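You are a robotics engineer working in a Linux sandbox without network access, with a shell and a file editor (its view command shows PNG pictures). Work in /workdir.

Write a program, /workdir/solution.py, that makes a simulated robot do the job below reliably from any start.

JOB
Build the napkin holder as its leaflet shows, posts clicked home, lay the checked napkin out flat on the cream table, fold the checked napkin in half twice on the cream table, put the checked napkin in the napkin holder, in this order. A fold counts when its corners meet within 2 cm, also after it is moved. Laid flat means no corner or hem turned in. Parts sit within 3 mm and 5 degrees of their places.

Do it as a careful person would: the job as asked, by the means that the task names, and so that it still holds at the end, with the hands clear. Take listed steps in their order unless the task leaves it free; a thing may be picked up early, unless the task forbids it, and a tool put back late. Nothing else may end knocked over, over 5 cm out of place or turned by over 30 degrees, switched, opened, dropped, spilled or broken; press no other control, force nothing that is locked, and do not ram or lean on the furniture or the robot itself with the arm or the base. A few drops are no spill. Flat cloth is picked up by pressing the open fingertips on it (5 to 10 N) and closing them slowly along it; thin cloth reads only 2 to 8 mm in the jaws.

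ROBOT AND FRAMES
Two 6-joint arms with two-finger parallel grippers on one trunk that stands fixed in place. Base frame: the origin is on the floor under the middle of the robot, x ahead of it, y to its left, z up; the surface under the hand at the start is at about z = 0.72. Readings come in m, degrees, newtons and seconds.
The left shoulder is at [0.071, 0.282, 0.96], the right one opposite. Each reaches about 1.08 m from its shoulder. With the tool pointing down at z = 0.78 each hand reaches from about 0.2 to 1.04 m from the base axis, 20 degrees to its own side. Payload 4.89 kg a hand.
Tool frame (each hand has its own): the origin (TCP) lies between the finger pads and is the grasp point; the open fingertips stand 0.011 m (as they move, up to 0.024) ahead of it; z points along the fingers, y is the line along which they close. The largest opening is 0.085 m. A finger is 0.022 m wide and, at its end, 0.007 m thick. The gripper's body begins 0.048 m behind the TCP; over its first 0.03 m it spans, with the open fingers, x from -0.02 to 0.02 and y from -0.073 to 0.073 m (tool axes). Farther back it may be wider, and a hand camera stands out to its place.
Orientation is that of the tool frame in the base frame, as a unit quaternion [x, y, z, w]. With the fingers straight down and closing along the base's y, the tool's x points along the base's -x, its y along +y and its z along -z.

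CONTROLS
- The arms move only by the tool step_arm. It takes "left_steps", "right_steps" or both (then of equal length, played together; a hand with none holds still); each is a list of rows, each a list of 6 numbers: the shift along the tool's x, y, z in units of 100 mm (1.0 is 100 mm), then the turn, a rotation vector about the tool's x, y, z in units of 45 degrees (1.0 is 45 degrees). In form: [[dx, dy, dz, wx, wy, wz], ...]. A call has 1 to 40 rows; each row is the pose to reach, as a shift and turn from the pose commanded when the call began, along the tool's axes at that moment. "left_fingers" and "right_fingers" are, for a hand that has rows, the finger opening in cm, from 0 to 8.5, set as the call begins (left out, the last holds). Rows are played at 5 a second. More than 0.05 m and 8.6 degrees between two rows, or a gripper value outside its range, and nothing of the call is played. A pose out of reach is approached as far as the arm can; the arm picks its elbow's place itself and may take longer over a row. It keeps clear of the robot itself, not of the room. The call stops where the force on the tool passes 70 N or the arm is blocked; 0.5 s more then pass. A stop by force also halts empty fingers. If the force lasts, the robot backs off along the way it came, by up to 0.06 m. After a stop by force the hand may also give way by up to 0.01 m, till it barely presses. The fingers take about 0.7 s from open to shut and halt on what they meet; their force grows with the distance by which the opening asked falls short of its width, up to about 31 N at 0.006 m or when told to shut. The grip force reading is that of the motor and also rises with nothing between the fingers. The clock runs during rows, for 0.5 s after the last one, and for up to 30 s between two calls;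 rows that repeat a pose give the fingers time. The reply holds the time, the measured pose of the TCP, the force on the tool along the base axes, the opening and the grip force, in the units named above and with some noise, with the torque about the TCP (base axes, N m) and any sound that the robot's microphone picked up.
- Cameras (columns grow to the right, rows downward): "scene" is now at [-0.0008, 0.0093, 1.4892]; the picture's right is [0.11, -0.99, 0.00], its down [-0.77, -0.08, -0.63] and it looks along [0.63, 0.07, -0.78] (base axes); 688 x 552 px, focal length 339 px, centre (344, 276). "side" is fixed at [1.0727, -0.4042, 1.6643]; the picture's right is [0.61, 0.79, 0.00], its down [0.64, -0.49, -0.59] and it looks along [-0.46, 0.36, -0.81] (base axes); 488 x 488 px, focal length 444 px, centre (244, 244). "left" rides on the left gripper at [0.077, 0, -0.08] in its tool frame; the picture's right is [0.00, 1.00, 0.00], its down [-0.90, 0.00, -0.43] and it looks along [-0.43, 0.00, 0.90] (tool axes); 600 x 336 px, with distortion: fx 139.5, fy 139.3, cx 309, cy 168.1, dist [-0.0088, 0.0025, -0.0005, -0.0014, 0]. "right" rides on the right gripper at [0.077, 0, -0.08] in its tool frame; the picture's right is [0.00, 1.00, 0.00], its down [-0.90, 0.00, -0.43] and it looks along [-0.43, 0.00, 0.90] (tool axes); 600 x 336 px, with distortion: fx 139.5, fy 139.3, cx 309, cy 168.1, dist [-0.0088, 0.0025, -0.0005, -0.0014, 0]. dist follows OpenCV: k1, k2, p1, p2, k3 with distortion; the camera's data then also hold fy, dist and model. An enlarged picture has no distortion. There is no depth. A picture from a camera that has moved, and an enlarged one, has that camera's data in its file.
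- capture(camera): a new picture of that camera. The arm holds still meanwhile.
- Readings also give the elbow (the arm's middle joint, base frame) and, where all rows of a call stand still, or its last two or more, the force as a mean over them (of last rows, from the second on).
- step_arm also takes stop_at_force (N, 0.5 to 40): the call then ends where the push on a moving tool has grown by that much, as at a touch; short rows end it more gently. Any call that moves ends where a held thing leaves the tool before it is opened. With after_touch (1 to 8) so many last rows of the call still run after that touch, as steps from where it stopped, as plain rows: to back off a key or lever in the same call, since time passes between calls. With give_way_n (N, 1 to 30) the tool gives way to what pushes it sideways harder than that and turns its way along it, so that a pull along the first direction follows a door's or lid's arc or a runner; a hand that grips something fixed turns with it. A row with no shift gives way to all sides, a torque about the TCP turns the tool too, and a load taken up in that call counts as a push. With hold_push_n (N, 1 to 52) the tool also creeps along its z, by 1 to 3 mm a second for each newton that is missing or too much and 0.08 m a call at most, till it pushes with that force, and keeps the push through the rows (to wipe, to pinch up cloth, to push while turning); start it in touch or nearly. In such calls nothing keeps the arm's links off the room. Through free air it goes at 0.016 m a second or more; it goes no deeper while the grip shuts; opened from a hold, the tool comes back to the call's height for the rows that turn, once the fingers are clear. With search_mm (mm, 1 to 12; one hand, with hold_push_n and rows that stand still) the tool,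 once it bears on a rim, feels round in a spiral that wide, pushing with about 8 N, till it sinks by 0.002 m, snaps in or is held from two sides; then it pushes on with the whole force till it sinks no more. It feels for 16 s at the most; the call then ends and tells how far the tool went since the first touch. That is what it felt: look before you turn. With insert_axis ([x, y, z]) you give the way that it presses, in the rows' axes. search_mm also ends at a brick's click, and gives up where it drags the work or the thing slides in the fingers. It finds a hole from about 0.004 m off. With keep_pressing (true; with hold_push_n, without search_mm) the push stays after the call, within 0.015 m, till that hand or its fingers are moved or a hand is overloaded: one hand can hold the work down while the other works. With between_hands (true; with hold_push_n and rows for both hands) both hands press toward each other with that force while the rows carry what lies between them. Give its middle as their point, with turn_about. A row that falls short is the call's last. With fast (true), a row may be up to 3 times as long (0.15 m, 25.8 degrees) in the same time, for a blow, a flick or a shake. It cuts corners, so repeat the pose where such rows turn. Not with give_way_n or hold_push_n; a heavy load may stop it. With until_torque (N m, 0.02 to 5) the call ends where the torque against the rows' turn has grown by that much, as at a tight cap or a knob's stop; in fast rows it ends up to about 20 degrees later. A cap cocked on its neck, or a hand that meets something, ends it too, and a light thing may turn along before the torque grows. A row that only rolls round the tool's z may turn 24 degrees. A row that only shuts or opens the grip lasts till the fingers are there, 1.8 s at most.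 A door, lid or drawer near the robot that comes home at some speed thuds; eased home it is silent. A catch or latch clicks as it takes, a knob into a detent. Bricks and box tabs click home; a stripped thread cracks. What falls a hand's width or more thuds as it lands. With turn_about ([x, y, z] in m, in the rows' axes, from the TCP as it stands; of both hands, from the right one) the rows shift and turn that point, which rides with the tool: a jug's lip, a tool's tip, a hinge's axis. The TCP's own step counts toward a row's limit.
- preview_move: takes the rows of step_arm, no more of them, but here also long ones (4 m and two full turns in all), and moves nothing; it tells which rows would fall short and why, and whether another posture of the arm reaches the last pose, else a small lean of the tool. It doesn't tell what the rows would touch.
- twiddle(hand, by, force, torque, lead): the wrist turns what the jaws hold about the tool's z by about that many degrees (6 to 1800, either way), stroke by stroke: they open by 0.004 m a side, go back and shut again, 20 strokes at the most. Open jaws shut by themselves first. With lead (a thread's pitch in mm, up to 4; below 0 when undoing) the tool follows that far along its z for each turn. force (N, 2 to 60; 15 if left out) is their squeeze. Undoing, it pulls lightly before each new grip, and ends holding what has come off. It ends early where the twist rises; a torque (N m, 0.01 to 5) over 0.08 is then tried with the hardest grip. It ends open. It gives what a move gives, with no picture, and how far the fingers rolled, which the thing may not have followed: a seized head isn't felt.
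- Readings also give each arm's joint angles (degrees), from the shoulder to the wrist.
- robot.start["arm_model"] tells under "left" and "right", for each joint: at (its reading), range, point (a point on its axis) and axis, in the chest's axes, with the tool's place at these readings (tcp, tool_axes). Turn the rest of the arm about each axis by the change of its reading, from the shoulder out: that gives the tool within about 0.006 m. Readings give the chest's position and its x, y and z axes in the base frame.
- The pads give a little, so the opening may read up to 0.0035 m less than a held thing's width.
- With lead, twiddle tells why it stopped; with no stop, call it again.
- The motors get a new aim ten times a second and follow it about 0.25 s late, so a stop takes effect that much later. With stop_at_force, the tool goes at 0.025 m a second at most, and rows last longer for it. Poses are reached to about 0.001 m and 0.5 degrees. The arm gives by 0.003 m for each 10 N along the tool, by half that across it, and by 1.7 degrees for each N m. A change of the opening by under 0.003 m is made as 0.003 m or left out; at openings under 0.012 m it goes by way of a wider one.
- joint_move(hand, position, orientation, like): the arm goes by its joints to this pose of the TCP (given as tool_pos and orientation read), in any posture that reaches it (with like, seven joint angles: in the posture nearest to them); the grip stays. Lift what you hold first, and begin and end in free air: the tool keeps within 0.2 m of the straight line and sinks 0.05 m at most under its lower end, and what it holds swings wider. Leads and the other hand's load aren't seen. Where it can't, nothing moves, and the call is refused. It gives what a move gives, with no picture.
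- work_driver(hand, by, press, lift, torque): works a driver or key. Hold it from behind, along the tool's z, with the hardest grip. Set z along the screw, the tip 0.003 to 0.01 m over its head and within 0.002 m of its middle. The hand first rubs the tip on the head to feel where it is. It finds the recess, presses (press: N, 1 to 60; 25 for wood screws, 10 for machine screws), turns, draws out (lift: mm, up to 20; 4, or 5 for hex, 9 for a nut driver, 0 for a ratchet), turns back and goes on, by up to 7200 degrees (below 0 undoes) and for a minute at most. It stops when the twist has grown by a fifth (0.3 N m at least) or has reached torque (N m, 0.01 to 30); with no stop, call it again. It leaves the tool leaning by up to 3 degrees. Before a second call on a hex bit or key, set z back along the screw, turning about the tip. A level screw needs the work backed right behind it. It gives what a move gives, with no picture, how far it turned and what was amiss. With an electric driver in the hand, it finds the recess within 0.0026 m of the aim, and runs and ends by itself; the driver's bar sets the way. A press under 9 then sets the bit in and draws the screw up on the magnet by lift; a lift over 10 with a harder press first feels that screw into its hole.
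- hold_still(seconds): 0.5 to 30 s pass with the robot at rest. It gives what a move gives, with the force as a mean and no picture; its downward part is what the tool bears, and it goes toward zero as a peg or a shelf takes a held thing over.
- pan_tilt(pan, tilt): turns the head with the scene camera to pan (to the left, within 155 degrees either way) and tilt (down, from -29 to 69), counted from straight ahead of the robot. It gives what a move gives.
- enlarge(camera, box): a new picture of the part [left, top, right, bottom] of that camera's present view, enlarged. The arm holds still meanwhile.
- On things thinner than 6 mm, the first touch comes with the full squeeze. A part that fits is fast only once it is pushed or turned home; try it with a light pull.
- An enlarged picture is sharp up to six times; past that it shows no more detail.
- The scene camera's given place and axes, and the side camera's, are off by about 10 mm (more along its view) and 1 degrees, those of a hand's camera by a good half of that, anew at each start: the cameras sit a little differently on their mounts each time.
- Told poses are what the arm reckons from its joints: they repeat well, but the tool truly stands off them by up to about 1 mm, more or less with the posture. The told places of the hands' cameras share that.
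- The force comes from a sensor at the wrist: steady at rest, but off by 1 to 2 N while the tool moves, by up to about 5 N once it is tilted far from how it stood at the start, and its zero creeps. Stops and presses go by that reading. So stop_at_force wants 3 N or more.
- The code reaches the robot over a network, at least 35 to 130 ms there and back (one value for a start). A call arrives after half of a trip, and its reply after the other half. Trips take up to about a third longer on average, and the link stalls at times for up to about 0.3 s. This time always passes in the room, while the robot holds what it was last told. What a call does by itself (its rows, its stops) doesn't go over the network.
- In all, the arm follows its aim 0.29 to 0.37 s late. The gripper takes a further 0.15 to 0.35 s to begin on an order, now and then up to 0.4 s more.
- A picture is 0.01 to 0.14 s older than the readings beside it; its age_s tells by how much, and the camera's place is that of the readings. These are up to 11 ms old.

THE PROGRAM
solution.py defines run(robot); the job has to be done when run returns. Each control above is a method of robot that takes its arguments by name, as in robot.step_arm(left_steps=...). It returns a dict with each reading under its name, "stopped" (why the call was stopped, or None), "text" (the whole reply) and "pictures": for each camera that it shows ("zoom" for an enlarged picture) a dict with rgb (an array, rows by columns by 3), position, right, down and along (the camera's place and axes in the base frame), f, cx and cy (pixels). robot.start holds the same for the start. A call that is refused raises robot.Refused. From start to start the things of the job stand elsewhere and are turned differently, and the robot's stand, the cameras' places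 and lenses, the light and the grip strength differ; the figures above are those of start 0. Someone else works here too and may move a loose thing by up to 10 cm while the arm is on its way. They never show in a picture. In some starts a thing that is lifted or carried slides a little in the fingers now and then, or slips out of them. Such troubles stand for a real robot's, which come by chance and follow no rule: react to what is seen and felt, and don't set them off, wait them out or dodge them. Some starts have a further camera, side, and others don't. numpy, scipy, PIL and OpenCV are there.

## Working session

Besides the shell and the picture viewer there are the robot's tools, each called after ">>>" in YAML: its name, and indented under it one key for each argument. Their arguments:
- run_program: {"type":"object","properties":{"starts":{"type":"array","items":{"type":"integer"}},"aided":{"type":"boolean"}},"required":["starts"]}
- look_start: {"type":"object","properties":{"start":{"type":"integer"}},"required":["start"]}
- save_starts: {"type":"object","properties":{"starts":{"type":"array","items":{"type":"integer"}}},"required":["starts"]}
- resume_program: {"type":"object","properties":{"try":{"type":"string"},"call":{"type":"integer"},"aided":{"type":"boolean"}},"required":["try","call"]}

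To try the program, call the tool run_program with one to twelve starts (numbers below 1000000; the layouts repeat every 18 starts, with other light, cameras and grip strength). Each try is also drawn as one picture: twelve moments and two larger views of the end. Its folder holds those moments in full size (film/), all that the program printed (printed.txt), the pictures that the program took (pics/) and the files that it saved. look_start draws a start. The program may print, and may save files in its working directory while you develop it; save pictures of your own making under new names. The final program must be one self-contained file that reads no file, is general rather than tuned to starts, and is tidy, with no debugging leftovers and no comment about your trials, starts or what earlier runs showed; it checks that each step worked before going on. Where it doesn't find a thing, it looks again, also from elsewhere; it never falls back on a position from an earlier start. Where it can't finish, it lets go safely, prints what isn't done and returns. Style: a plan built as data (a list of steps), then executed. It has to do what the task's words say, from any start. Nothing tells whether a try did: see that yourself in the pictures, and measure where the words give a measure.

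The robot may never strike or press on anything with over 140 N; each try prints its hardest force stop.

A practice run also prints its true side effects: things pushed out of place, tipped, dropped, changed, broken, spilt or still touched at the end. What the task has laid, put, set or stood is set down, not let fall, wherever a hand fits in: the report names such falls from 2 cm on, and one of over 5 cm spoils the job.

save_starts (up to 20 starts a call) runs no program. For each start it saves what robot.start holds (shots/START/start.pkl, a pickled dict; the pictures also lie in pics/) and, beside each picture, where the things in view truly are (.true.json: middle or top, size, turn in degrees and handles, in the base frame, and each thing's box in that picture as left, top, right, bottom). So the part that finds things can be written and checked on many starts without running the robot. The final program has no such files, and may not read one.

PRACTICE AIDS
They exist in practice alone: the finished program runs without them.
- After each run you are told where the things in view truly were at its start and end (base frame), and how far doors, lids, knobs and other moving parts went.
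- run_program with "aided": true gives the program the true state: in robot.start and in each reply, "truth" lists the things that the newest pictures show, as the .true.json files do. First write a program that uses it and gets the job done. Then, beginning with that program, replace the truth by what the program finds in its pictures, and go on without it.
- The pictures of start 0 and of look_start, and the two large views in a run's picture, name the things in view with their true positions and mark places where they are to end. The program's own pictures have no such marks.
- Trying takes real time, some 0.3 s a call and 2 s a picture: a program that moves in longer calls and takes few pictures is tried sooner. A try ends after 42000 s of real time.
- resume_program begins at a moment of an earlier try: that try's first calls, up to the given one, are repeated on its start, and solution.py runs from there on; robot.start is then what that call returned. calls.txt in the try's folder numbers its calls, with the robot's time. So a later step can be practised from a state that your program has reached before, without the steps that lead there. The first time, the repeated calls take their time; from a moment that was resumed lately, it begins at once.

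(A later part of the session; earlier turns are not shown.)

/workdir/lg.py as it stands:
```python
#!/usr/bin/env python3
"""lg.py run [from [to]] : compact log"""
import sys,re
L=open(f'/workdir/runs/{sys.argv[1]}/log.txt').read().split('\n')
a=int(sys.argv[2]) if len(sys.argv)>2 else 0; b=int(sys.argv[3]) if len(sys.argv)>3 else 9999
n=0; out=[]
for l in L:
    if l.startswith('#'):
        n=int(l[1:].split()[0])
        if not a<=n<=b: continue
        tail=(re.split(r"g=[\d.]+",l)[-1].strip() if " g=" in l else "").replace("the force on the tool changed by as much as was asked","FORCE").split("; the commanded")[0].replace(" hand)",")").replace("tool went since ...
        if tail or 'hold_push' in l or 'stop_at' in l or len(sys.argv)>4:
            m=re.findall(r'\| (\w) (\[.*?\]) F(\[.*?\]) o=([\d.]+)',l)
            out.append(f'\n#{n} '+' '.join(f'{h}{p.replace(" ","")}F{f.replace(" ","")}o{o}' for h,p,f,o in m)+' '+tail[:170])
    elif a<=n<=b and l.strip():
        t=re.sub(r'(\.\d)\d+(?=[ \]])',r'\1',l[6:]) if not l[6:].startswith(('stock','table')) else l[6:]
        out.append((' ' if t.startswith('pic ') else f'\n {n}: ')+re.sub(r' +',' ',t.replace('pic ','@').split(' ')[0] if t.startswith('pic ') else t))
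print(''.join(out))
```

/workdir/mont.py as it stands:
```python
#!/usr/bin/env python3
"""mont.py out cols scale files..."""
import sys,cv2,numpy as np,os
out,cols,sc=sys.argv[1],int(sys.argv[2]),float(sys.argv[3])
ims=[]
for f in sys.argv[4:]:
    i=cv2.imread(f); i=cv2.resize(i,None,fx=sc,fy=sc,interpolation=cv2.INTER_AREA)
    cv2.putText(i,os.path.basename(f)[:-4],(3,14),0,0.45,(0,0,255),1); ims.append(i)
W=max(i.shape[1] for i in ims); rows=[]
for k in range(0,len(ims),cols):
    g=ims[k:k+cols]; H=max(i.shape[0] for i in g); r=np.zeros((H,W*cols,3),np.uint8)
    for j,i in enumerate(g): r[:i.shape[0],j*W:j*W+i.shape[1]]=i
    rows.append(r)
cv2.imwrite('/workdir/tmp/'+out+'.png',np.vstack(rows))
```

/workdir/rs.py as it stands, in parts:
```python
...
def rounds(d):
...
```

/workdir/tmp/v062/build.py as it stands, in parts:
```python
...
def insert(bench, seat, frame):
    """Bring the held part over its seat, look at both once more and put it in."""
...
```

View /workdir/tmp/out.png

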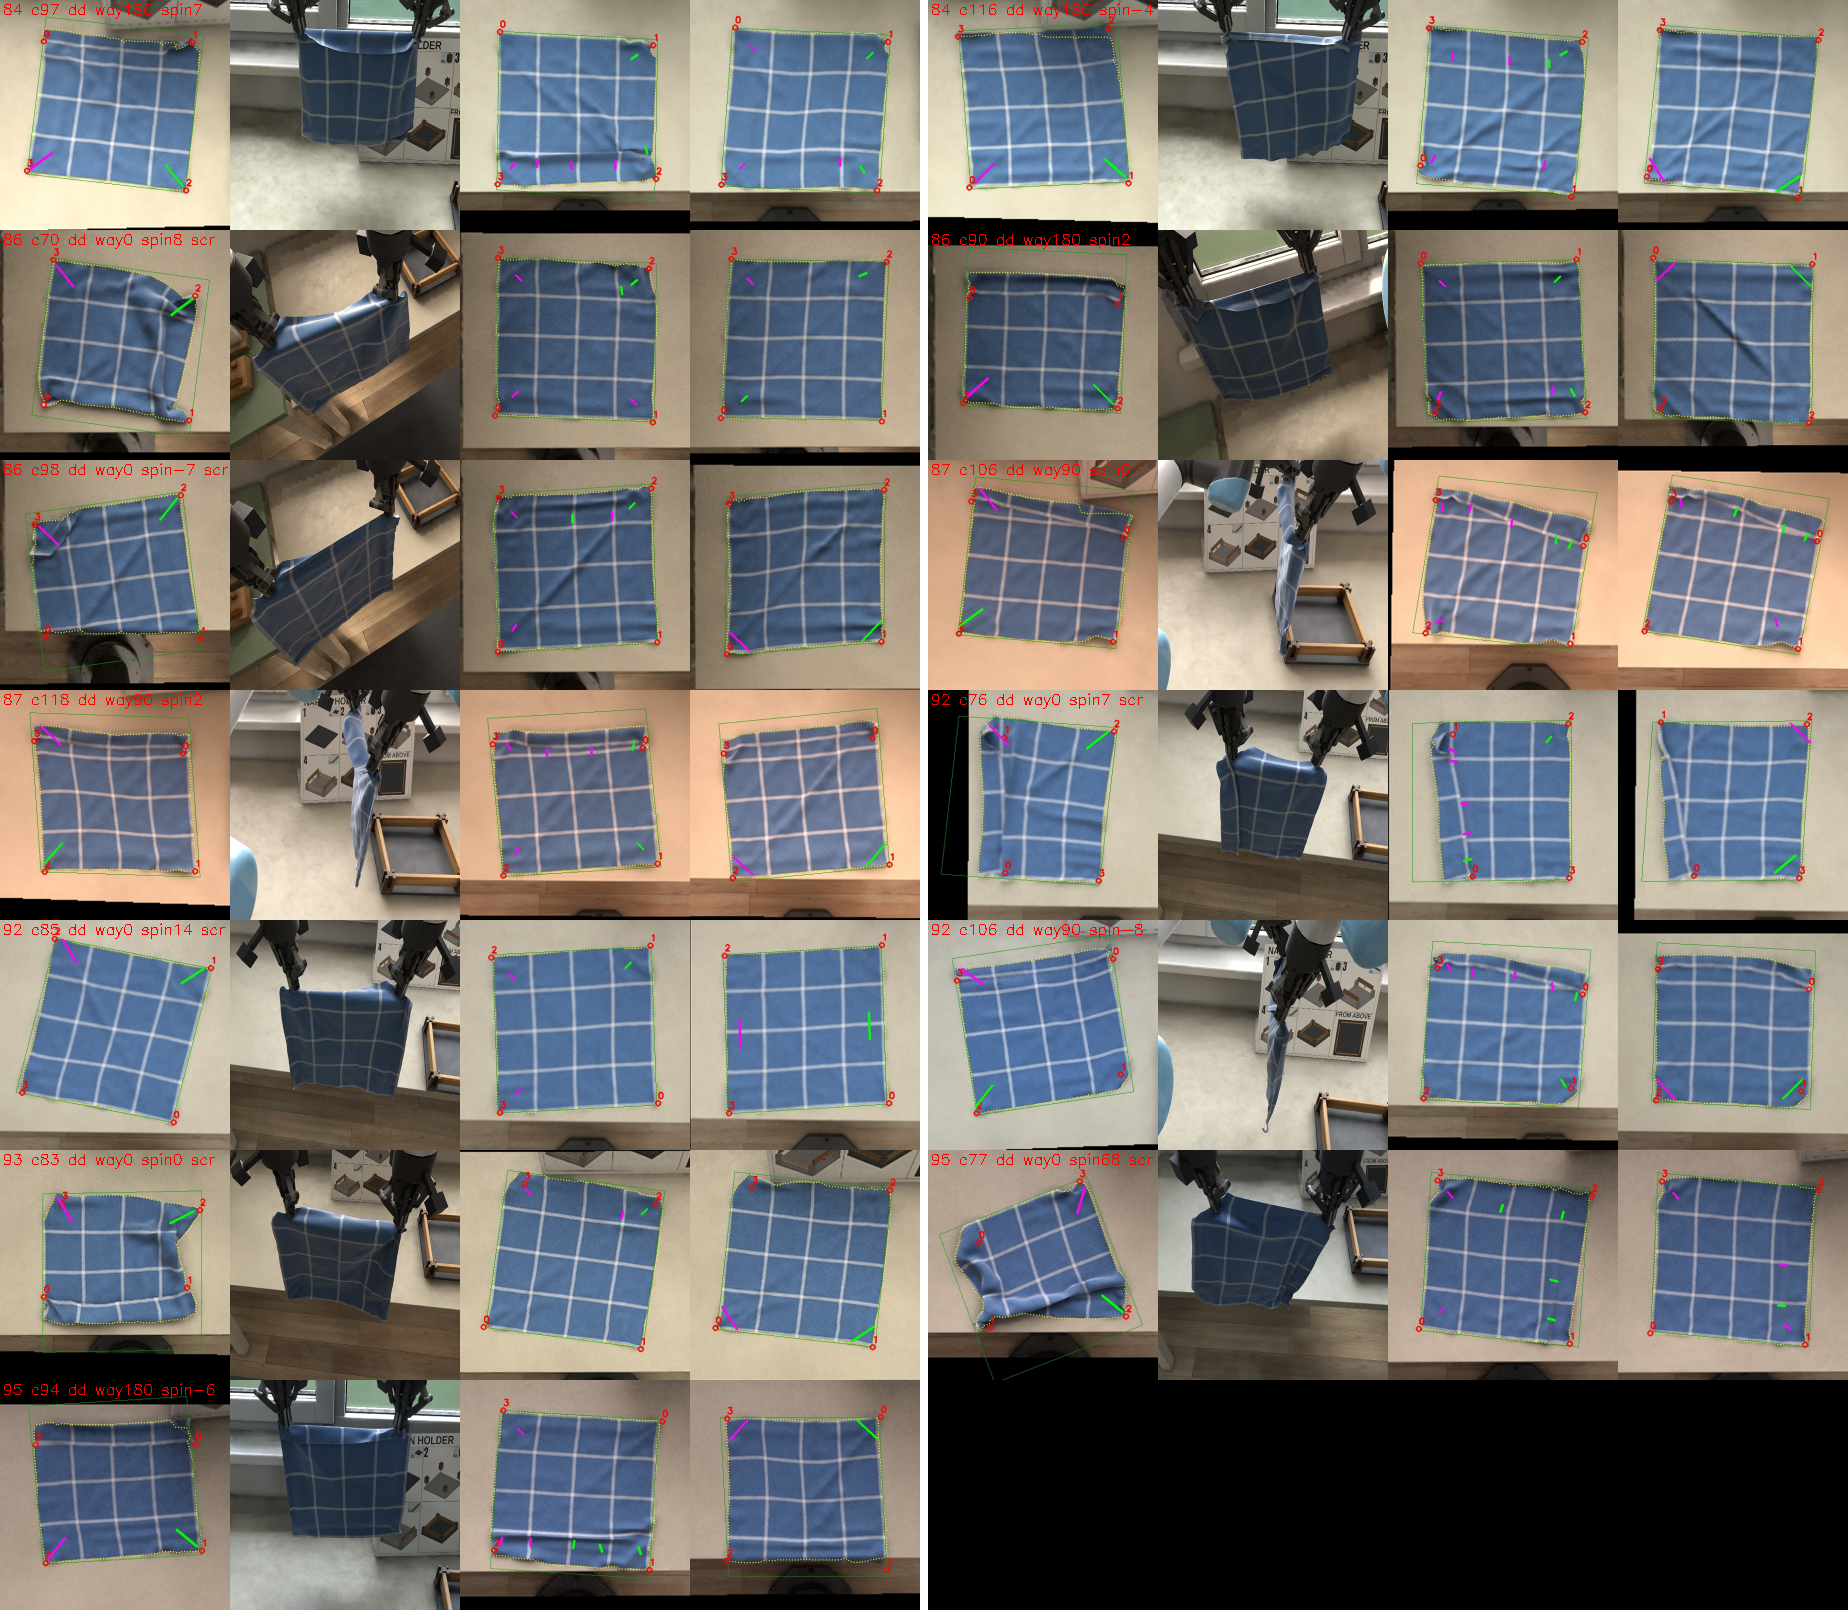

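```bash
cd /workdir; ls runs/062_start93/pics | tail -5; ls runs/062_start93/s*shut*; ls runs/062_start93/pics | wc -l; f=$(ls runs/062_start93/pics/*.json | grep -v true | tail -1); cat $f | head -30; ./mont.py out 4 0.9 $(ls runs/062_start89/s*shut* | sort -V | head -4) $(ls runs/062_start92/s*shut* | sort -V| head -4) $(ls runs/062_start93/s*shut* | sort -V| head -4)
```

```text
980_zoom.png
981_zoom.json
981_zoom.png
988_zoom.json
988_zoom.png
runs/062_start93/s773l_shut.jpg
runs/062_start93/s774r_shut.jpg
runs/062_start93/s812l_shut.jpg
runs/062_start93/s813r_shut.jpg
runs/062_start93/s841r_shut.jpg
412
{"position": [0.5701, 0.0445, 1.1785], "right": [0.0008, 1.0, 0.0006], "down": [0.9022, -0.001, 0.4315], "along": [0.4315, 0.0002, -0.9022], "f": 249.3, "cx": 293.4, "cy": 303.1, "age_s": 0.047}
```

View /workdir/tmp/out.png

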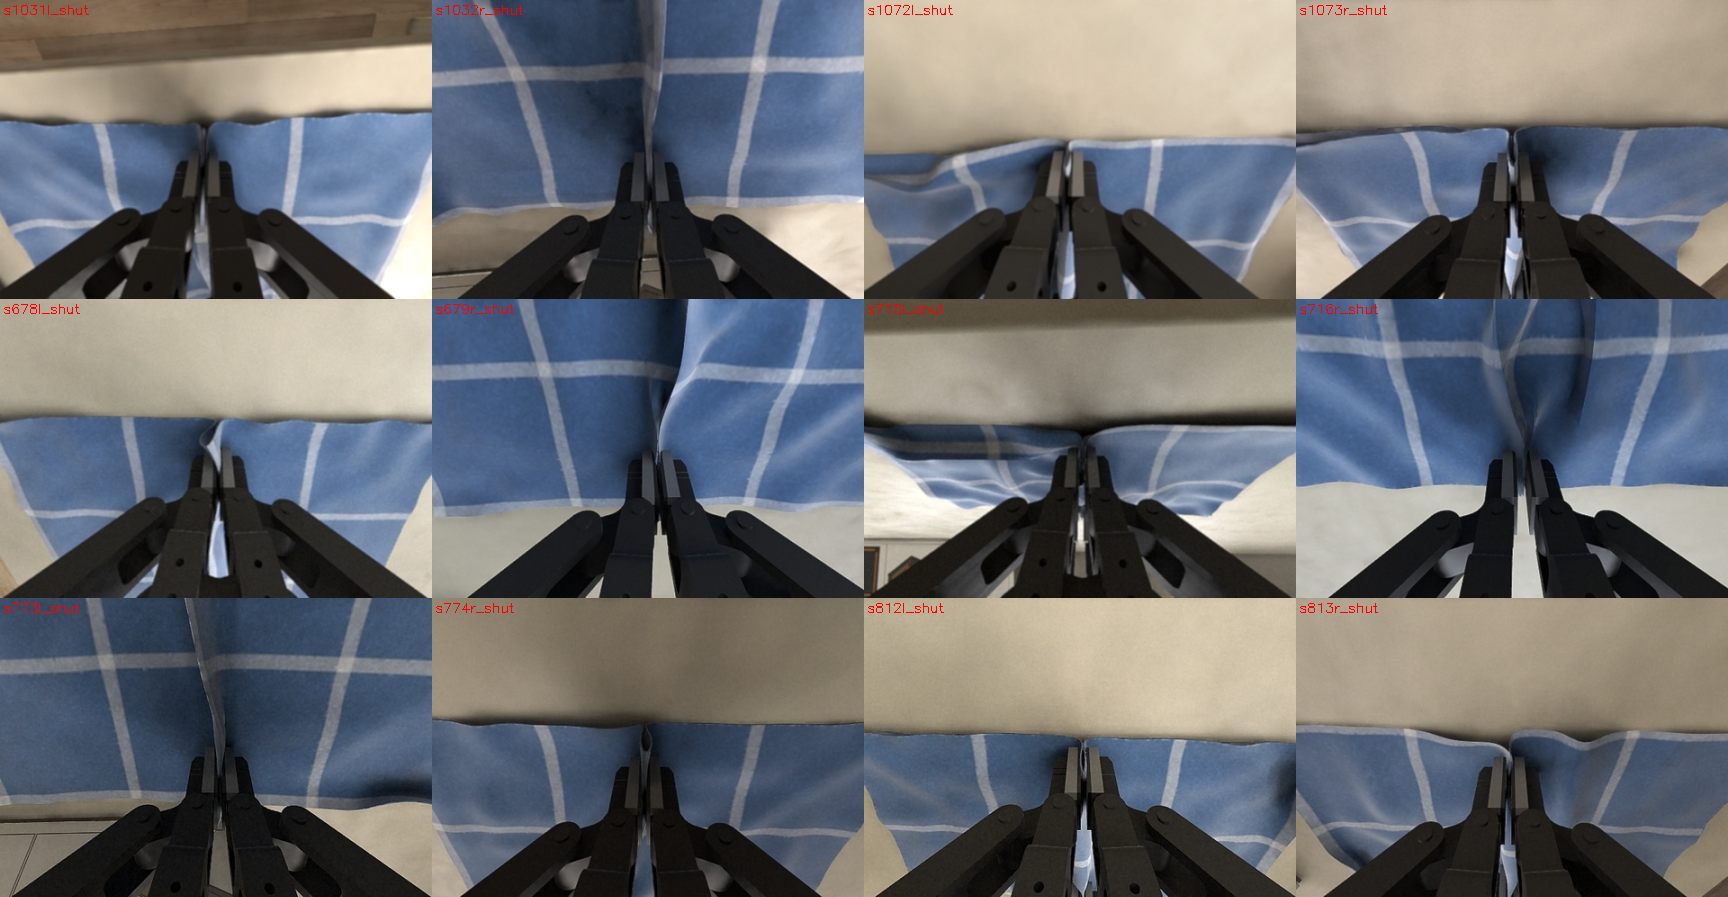

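```bash
cd /workdir; python3 lg.py 062_start93 836 846 | cut -c1-220; python3 lg.py 062_start92 710 718 | cut -c1-260; cat > tmp/curl.py <<'E'
import sys,re,glob; sys.path.insert(0,'/workdir')
import rs
out=[]
for d in sorted(glob.glob('runs/062_*')):
    for r in rs.rounds(d):
        A=[a for a in r['after'] if a['a']>.93]
        if len(A)>1:
            z=[eval(re.search(r'z=(\[.*?\])',a['line'])[1]) for a in A[:2]]
            out+=[(a,b) for a,b in zip(*z) if a>7]
print(sorted(out))
E
python3 tmp/curl.py
```

```text
#837 r[0.718,0.0315,0.7443]F[-0.5,-0.1,0.9]o0.0503 
#838 r[0.7193,0.0313,0.7418]F[-1.6,-1.5,13.5]o0.0519 
#839 r[0.6953,0.0342,0.7465]F[3.2,0.0,13.0]o0.0105 
 840: pinch [(0.0031, 6.9)]
 841: shut o 0.0 [[558, 105, 2], [564, 134, 1], [569, 139, 6], [603, 115, 1]] d [30, 9, 42, 46, 36, 43] tool []
 844: hang o 0.0 [[500, -363, 2], [513, -360, 1], [501, -334, 7], [553, -344, 20]] d [13, 29, 55, 59, 29, 47] tool []
#845 r[0.7183,-0.3805,0.7667]F[-1.2,0.3,0.6]o0.0027 
 846: in o 0.0 [[555, -358, 29], [555, -340, 33], [557, -324, 26], [558, -339, 14]] d [18, 18, 19, 24, 34, 19] tool []

#711 l[0.656,0.0901,0.7436]F[0.5,-1.6,0.2]o0.0605 r[0.787,0.085,0.7414]F[0.1,0.0,-0.4]o0.06 
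#712 l[0.6598,0.0897,0.7425]F[-1.7,-0.4,12.0]o0.0612 r[0.7871,0.0855,0.7402]F[-0.4,-0.7,14.4]o0.0612 
#713 l[0.6604,0.0887,0.7473]F[1.9,-1.9,16.5]o0.0099 r[0.7881,0.085,0.746]F[-0.6,-1.9,12.9]o0.006 
 714: pinch [(0.0028, 10.9), (0.0055, 6.9)]
 715: shut o 0.0 [[791, -55, 1], [795, -56, 2], [800, 221, 12], [794, 222, 12]] d [4, 277, 6, 277, 276, 278] tool []
 716: shut o 0.0 [[791, -55, 1], [795, -56, 2], [800, 221, 12], [794, 222, 12]] d [4, 277, 6, 277, 276, 278] tool []
 718: hang o 0.0 [[786, 74, 34], [792, 69, 39], [791, 115, 41], [752, 114, 14]] d [9, 46, 47, 56, 42, 65] tool []
[(8, 4), (8, 6), (8, 6), (8, 6), (8, 7), (8, 7), (8, 7), (8, 8), (8, 10), (9, 8), (9, 8), (9, 9), (9, 9), (9, 10), (10, 2), (10, 10), (10, 11), (10, 12), (10, 13), (11, 4), (11, 9), (11, 11), (12, 12), (12, 12), (13, 13), (14, 10), (14, 14), (15, 9), (16, 4), (16, 16), (17, -31), (17, 9), (17, 15), (18, 15), (19, 11), (19, 18), (19, 19), (21, 9), (21, 21), (25, 16), (25, 25), (26, 25), (27, 24)]
```

```bash
cd /workdir; grep -E "^#(839|840|842|843) " runs/062_start93/log.txt | cut -c1-330; grep -E "^#(713|714|717) " runs/062_start92/log.txt | cut -c1-400; grep -h ">> pinch" runs/062_*/log.txt | python3 -c "
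import sys,numpy as np
g=[x for l in sys.stdin for x in eval(l[l.index('['):]) if x[0]>0]
print(len(g),np.percentile([x[1] for x in g],[1,5,10,25,50]))"
```

```text
#839 t=1834.9 real=3152 step_arm {'hold_push_n': 14, 'right_steps': 21, 'right_fingers': 0.8} | r [0.6953, 0.0342, 0.7465] F[3.2, 0.0, 13.0] o=0.0105 g=8.7 
#840 t=1836.6 real=3167 step_arm {'right_steps': 5, 'right_fingers': 0.0} | r [0.6931, 0.0342, 0.747] F[0.4, -0.2, 1.4] o=0.0031 g=6.9 
#842 t=1845.5 real=3223 step_arm {'right_steps': 40} | r [0.511, -0.3811, 0.9073] F[-0.7, -0.2, 0.2] o=0.0027 g=6.8 
#843 t=1847.7 real=3238 step_arm {'right_steps': 7} | r [0.6265, -0.3803, 0.8565] F[-1.2, 0.0, 0.7] o=0.0027 g=6.3 
#713 t=1570.7 real=2468 step_arm {'hold_push_n': 14, 'left_steps': 5, 'left_fingers': 0.8, 'right_steps': 5, 'right_fingers': 0.8} | l [0.6604, 0.0887, 0.7473] F[1.9, -1.9, 16.5] o=0.0099 g=15.4 | r [0.7881, 0.085, 0.746] F[-0.6, -1.9, 12.9] o=0.006 g=8.7 
#714 t=1572.5 real=2483 step_arm {'left_steps': 5, 'left_fingers': 0.0, 'right_steps': 5, 'right_fingers': 0.0} | l [0.6591, 0.0903, 0.7479] F[0.9, -1.1, 0.4] o=0.0028 g=10.9 | r [0.7871, 0.0848, 0.7464] F[0.4, -0.5, 1.5] o=0.0055 g=6.9 
#717 t=1575.0 real=2504 step_arm {'left_steps': 8, 'right_steps': 8} | l [0.6596, 0.09, 0.926] F[-0.7, -0.8, -0.6] o=0.0028 g=10.6 | r [0.7865, 0.0853, 0.9227] F[0.1, -0.2, -0.8] o=0.0055 g=6.4 
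511 [ 6.41 14.25 18.5  22.2  26.6 ]
```

```bash
cd /workdir; cat > tmp/weak.py <<'E'
import re,glob,sys
for d in sorted(glob.glob('runs/06[0-9]_*')+glob.glob('runs/059_*')):
    L=[l for l in open(d+'/log.txt')]
    for i,l in enumerate(L):
        if '>> pinch [(' in l:
            v=eval(l[l.index('['):])
            p=re.search(r"hold_push_n': (\d+)",L[i-2])
            if any(x[0]>0.0005 and x[1]<12 for x in v) or (p and int(p[1])>10):
                nxt=[m for m in L[i+1:i+8] if m.startswith('#') and ' o=' in m][:2]
                print(d[5:],p and p[1],[re.findall(r'o=(\S+) g=(\S+)',m) for m in (L[i-2],L[i-1],*nxt)].__repr__().replace("'",''))
E
python3 tmp/weak.py | cut -c1-200
```

```text
059_start54 6 [[(0.0092, 11.5)], [(0.0028, 11.7)], [(0.0028, 11.4)], [(0.0028, 11.3)]]
059_start55 6 [[(0.0071, 8.5)], [(0.0065, 5.7)], [(0.0031, 42.3)], [(0.0031, 42.5)]]
059_start55 6 [[(0.0099, 10.0), (0.0099, 11.7)], [(0.0019, 9.1), (0.004, 16.5)], [(0.0019, 9.4), (0.0037, 16.2)], [(0.0019, 9.3), (0.0037, 16.6)]]
059_start58 6 [[(0.0108, 11.2), (0.0104, 7.3)], [(0.0097, 20.2), (0.0025, 5.1)], [(0.0097, 20.2), (0.0025, 4.6)], [(0.0097, 19.4), (0.0025, 4.3)]]
059_start59 14 [[(0.008, 1.3), (0.0097, 10.5)], [(0.0027, 23.7), (0.0027, 11.6)], [(0.0027, 22.9), (0.0027, 12.2)]]
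059_start59 14 [[(0.0097, 12.5)], [(0.0027, 12.7)], [(0.0027, 13.0)], [(0.0027, 13.2)]]
059_start61 6 [[(0.0075, 7.2)], [(0.0073, 5.3)], [(0.0035, 39.3)], [(0.0032, 39.7)]]
059_start64 6 [[(0.0099, 15.0), (0.0085, 1.5)], [(0.0023, 8.2), (0.0028, 35.7)], [(0.0023, 8.0), (0.0028, 35.6)], [(0.0021, 7.9), (0.0028, 35.6)]]
060_start72 6 [[(0.008, 5.9)], [(0.0076, 4.5)], [(0.002, 29.0)], [(0.002, 29.3)]]
060_start72 6 [[(0.0096, 7.6), (0.008, 2.3)], [(0.002, 11.2), (0.0028, 27.1)], [(0.002, 11.1), (0.0028, 27.1)], [(0.002, 10.9), (0.0028, 26.8)]]
060_start72 14 [[(0.006, 3.5), (0.0052, 4.1)], [(0.0028, 40.1), (0.0028, 40.2)], [(0.0028, 39.9), (0.0028, 40.1)]]
060_start72 14 [[(0.0104, 14.4)], [(0.0044, 12.3)], [(0.0028, 6.8)], [(0.0032, 7.1)]]
060_start75 6 [[(0.0096, 16.9), (0.0084, 0.6)], [(0.002, 11.6), (0.002, 23.1)], [(0.002, 12.5), (0.002, 22.8)], [(0.002, 11.5), (0.002, 23.0)]]
060_start75 3 [[(0.0076, 11.7), (0.0084, 3.6)], [(0.0072, 11.3), (0.002, 22.3)], [(0.0027, 42.0)], [(0.0708, 1.6)]]
060_start77 6 [[(0.0051, 0.5), (0.0104, 18.4)], [(0.0015, 39.5), (0.0032, 7.9)], [(0.0015, 40.2), (0.0032, 7.4)], [(0.0015, 39.8), (0.0032, 7.7)]]
060_start77 14 [[(0.0055, 4.7), (0.0055, 1.2)], [(0.0025, 39.6), (0.0025, 40.3)], [(0.0025, 40.0), (0.0025, 39.9)]]
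060_start77 14 [[(0.0076, 2.2)], [(0.0029, 27.8)], [(0.0029, 28.5)], [(0.0029, 28.1)]]
060_start78 6 [[(0.0083, 6.0)], [(0.0083, 4.8)], [(0.0023, 26.0)], [(0.0023, 26.1)]]
060_start78 4 [[(0.0079, 0.8), (0.0099, 12.4)], [(0.0023, 26.3), (0.0023, 9.6)], [(0.0023, 26.0)], [(0.0709, 0.0)]]
060_start81 6 [[(0.009, 4.7)], [(0.009, 4.6)], [(0.0055, 25.7)], [(0.0055, 25.3)]]
060_start81 6 [[(0.0105, 13.3), (0.0051, 4.3)], [(0.0023, 9.8), (0.0047, 3.6)], [(0.0023, 10.5), (0.0047, 2.9)], [(0.0023, 9.8), (0.002, 27.0)]]
060_start82 6 [[(0.0076, 1.6), (0.0044, 4.1)], [(0.0025, 30.1), (0.0044, 3.6)], [(0.0025, 29.9), (0.0032, 40.6)], [(0.0025, 30.2), (0.0032, 41.0)]]
060_start83 6 [[(0.005, 5.3)], [(0.005, 4.4)], [(0.0029, 43.7)], [(0.0029, 44.1)]]
060_start83 6 [[(0.0079, 8.9)], [(0.0079, 8.3)], [(0.0, 35.3)], [(0.0, 35.7)]]
061_start86 6 [[(0.0095, 10.2)], [(0.0025, 11.1)], [(0.002, 10.9)], [(0.002, 10.0)]]
061_start90 6 [[(0.0077, 8.8)], [(0.0068, 5.3)], [(0.0019, 32.6)], [(0.0019, 32.5)]]
061_start91 6 [[(0.0096, 10.5)], [(0.0021, 6.7)], [(0.0021, 7.2)], [(0.0021, 6.8)]]
061_start95 6 [[(0.0096, 7.8)], [(0.002, 7.6)], [(0.002, 7.6)], [(0.002, 7.6)]]
062_start85 6 [[(0.0071, 1.8), (0.0105, 8.4)], [(0.0021, 26.8), (0.0027, 8.3)], [(0.0021, 27.0), (0.0027, 7.0)], [(0.0021, 27.2), (0.0027, 7.8)]]
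062_start85 3 [[(0.0101, 10.5), (0.0076, 0.2)], [(0.0027, 9.7), (0.0021, 25.4)], [(0.0027, 9.8), (0.0017, 24.9)], [(0.0027, 10.1), (0.0017, 25.6)]]
062_start88 6 [[(0.0097, 6.7)], [(0.0025, 11.1)], [(0.0025, 10.6)], [(0.0025, 10.5)]]
062_start89 3 [[(0.0104, 10.6), (0.0079, 0.8)], [(0.0029, 6.5), (0.0016, 17.2)], [(0.0029, 5.8), (0.0016, 17.7)], [(0.0023, 6.3), (0.0016, 17.5)]]
062_start89 14 [[(0.0068, 0.1), (0.0112, 12.0)], [(0.0029, 29.1), (0.0029, 15.8)], [(0.0029, 28.8), (0.0029, 15.8)]]
062_start89 14 [[(0.0088, 5.2)], [(0.002, 22.0)], [(0.002, 22.0)], [(0.002, 21.8)]]
062_start90 6 [[(0.0081, 0.0), (0.0053, 4.7)], [(0.0028, 22.1), (0.0053, 3.7)], [(0.0028, 21.6), (0.0047, 3.9)], [(0.0028, 21.6), (0.0047, 3.5)]]
062_start90 6 [[(0.0081, 1.8), (0.0047, 4.0)], [(0.0025, 19.6), (0.0043, 3.5)], [(0.0025, 19.4), (0.0043, 3.8)], [(0.0025, 19.9), (0.0043, 3.6)]]
062_start91 6 [[(0.0075, 0.0), (0.0109, 11.2)], [(0.0021, 17.9), (0.0029, 7.6)], [(0.0021, 18.1), (0.0029, 7.8)], [(0.0021, 17.6), (0.0023, 7.6)]]
062_start92 14 [[(0.0099, 15.4), (0.006, 8.7)], [(0.0028, 10.9), (0.0055, 6.9)], [(0.0028, 10.6), (0.0055, 6.4)]]
062_start92 14 [[(0.0113, 16.4)], [(0.0032, 11.2)], [(0.0032, 10.6)], [(0.0032, 10.5)]]
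062_start93 14 [[(0.0062, 3.7), (0.0121, 12.5)], [(0.0027, 29.9), (0.0027, 26.8)], [(0.0027, 30.0), (0.0027, 26.7)]]
062_start93 14 [[(0.0105, 8.7)], [(0.0031, 6.9)], [(0.0027, 6.8)], [(0.0027, 6.3)]]
062_start93 6 [[(0.0101, 5.2), (0.007, 0.3)], [(0.0023, 7.3), (0.0, 10.0)], [(0.0023, 7.4), (0.0, 10.6)], [(0.0706, 0.1), (0.0718, 2.7)]]
062_start93 6 [[(0.0082, 0.2), (0.0101, 7.8)], [(0.002, 18.5), (0.0023, 7.2)], [(0.002, 18.3), (0.0023, 7.5)], [(0.002, 17.8), (0.0023, 7.6)]]
062_start93 6 [[(0.0086, 5.7)], [(0.0074, 4.0)], [(0.0023, 27.2)], [(0.0023, 26.9)]]
062_start93 6 [[(0.0101, 7.3), (0.007, 1.6)], [(0.0039, 10.8), (0.002, 23.4)], [(0.0027, 7.3), (0.002, 23.3)], [(0.0027, 7.3), (0.002, 22.9)]]
062_start94 6 [[(0.0055, 0.1), (0.0101, 7.8)], [(0.0008, 31.3), (0.0025, 8.1)], [(0.0004, 30.6), (0.0025, 7.4)], [(0.0004, 30.7), (0.0025, 6.5)]]
062_start94 6 [[(0.0047, 4.3), (0.0072, 0.7)], [(0.0047, 4.5), (0.0029, 26.4)], [(0.0047, 4.7), (0.0029, 26.7)], [(0.0047, 4.8), (0.0029, 26.0)]]
062_start94 6 [[(0.0047, 6.5), (0.0076, 1.4)], [(0.0047, 6.4), (0.0025, 24.5)], [(0.0047, 6.6), (0.0025, 24.5)], [(0.0047, 5.6), (0.0025, 24.1)]]
062_start95 6 [[(0.0055, 3.9), (0.0067, 2.9)], [(0.0055, 4.3), (0.002, 25.2)], [(0.002, 29.7), (0.002, 25.5)], [(0.002, 30.4), (0.002, 26.0)]]
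062_start95 6 [[(0.0081, 1.5), (0.0052, 7.2)], [(0.0023, 19.0), (0.0052, 7.9)], [(0.0023, 19.6), (0.0052, 7.2)], [(0.0023, 19.6), (0.0052, 7.3)]]
```

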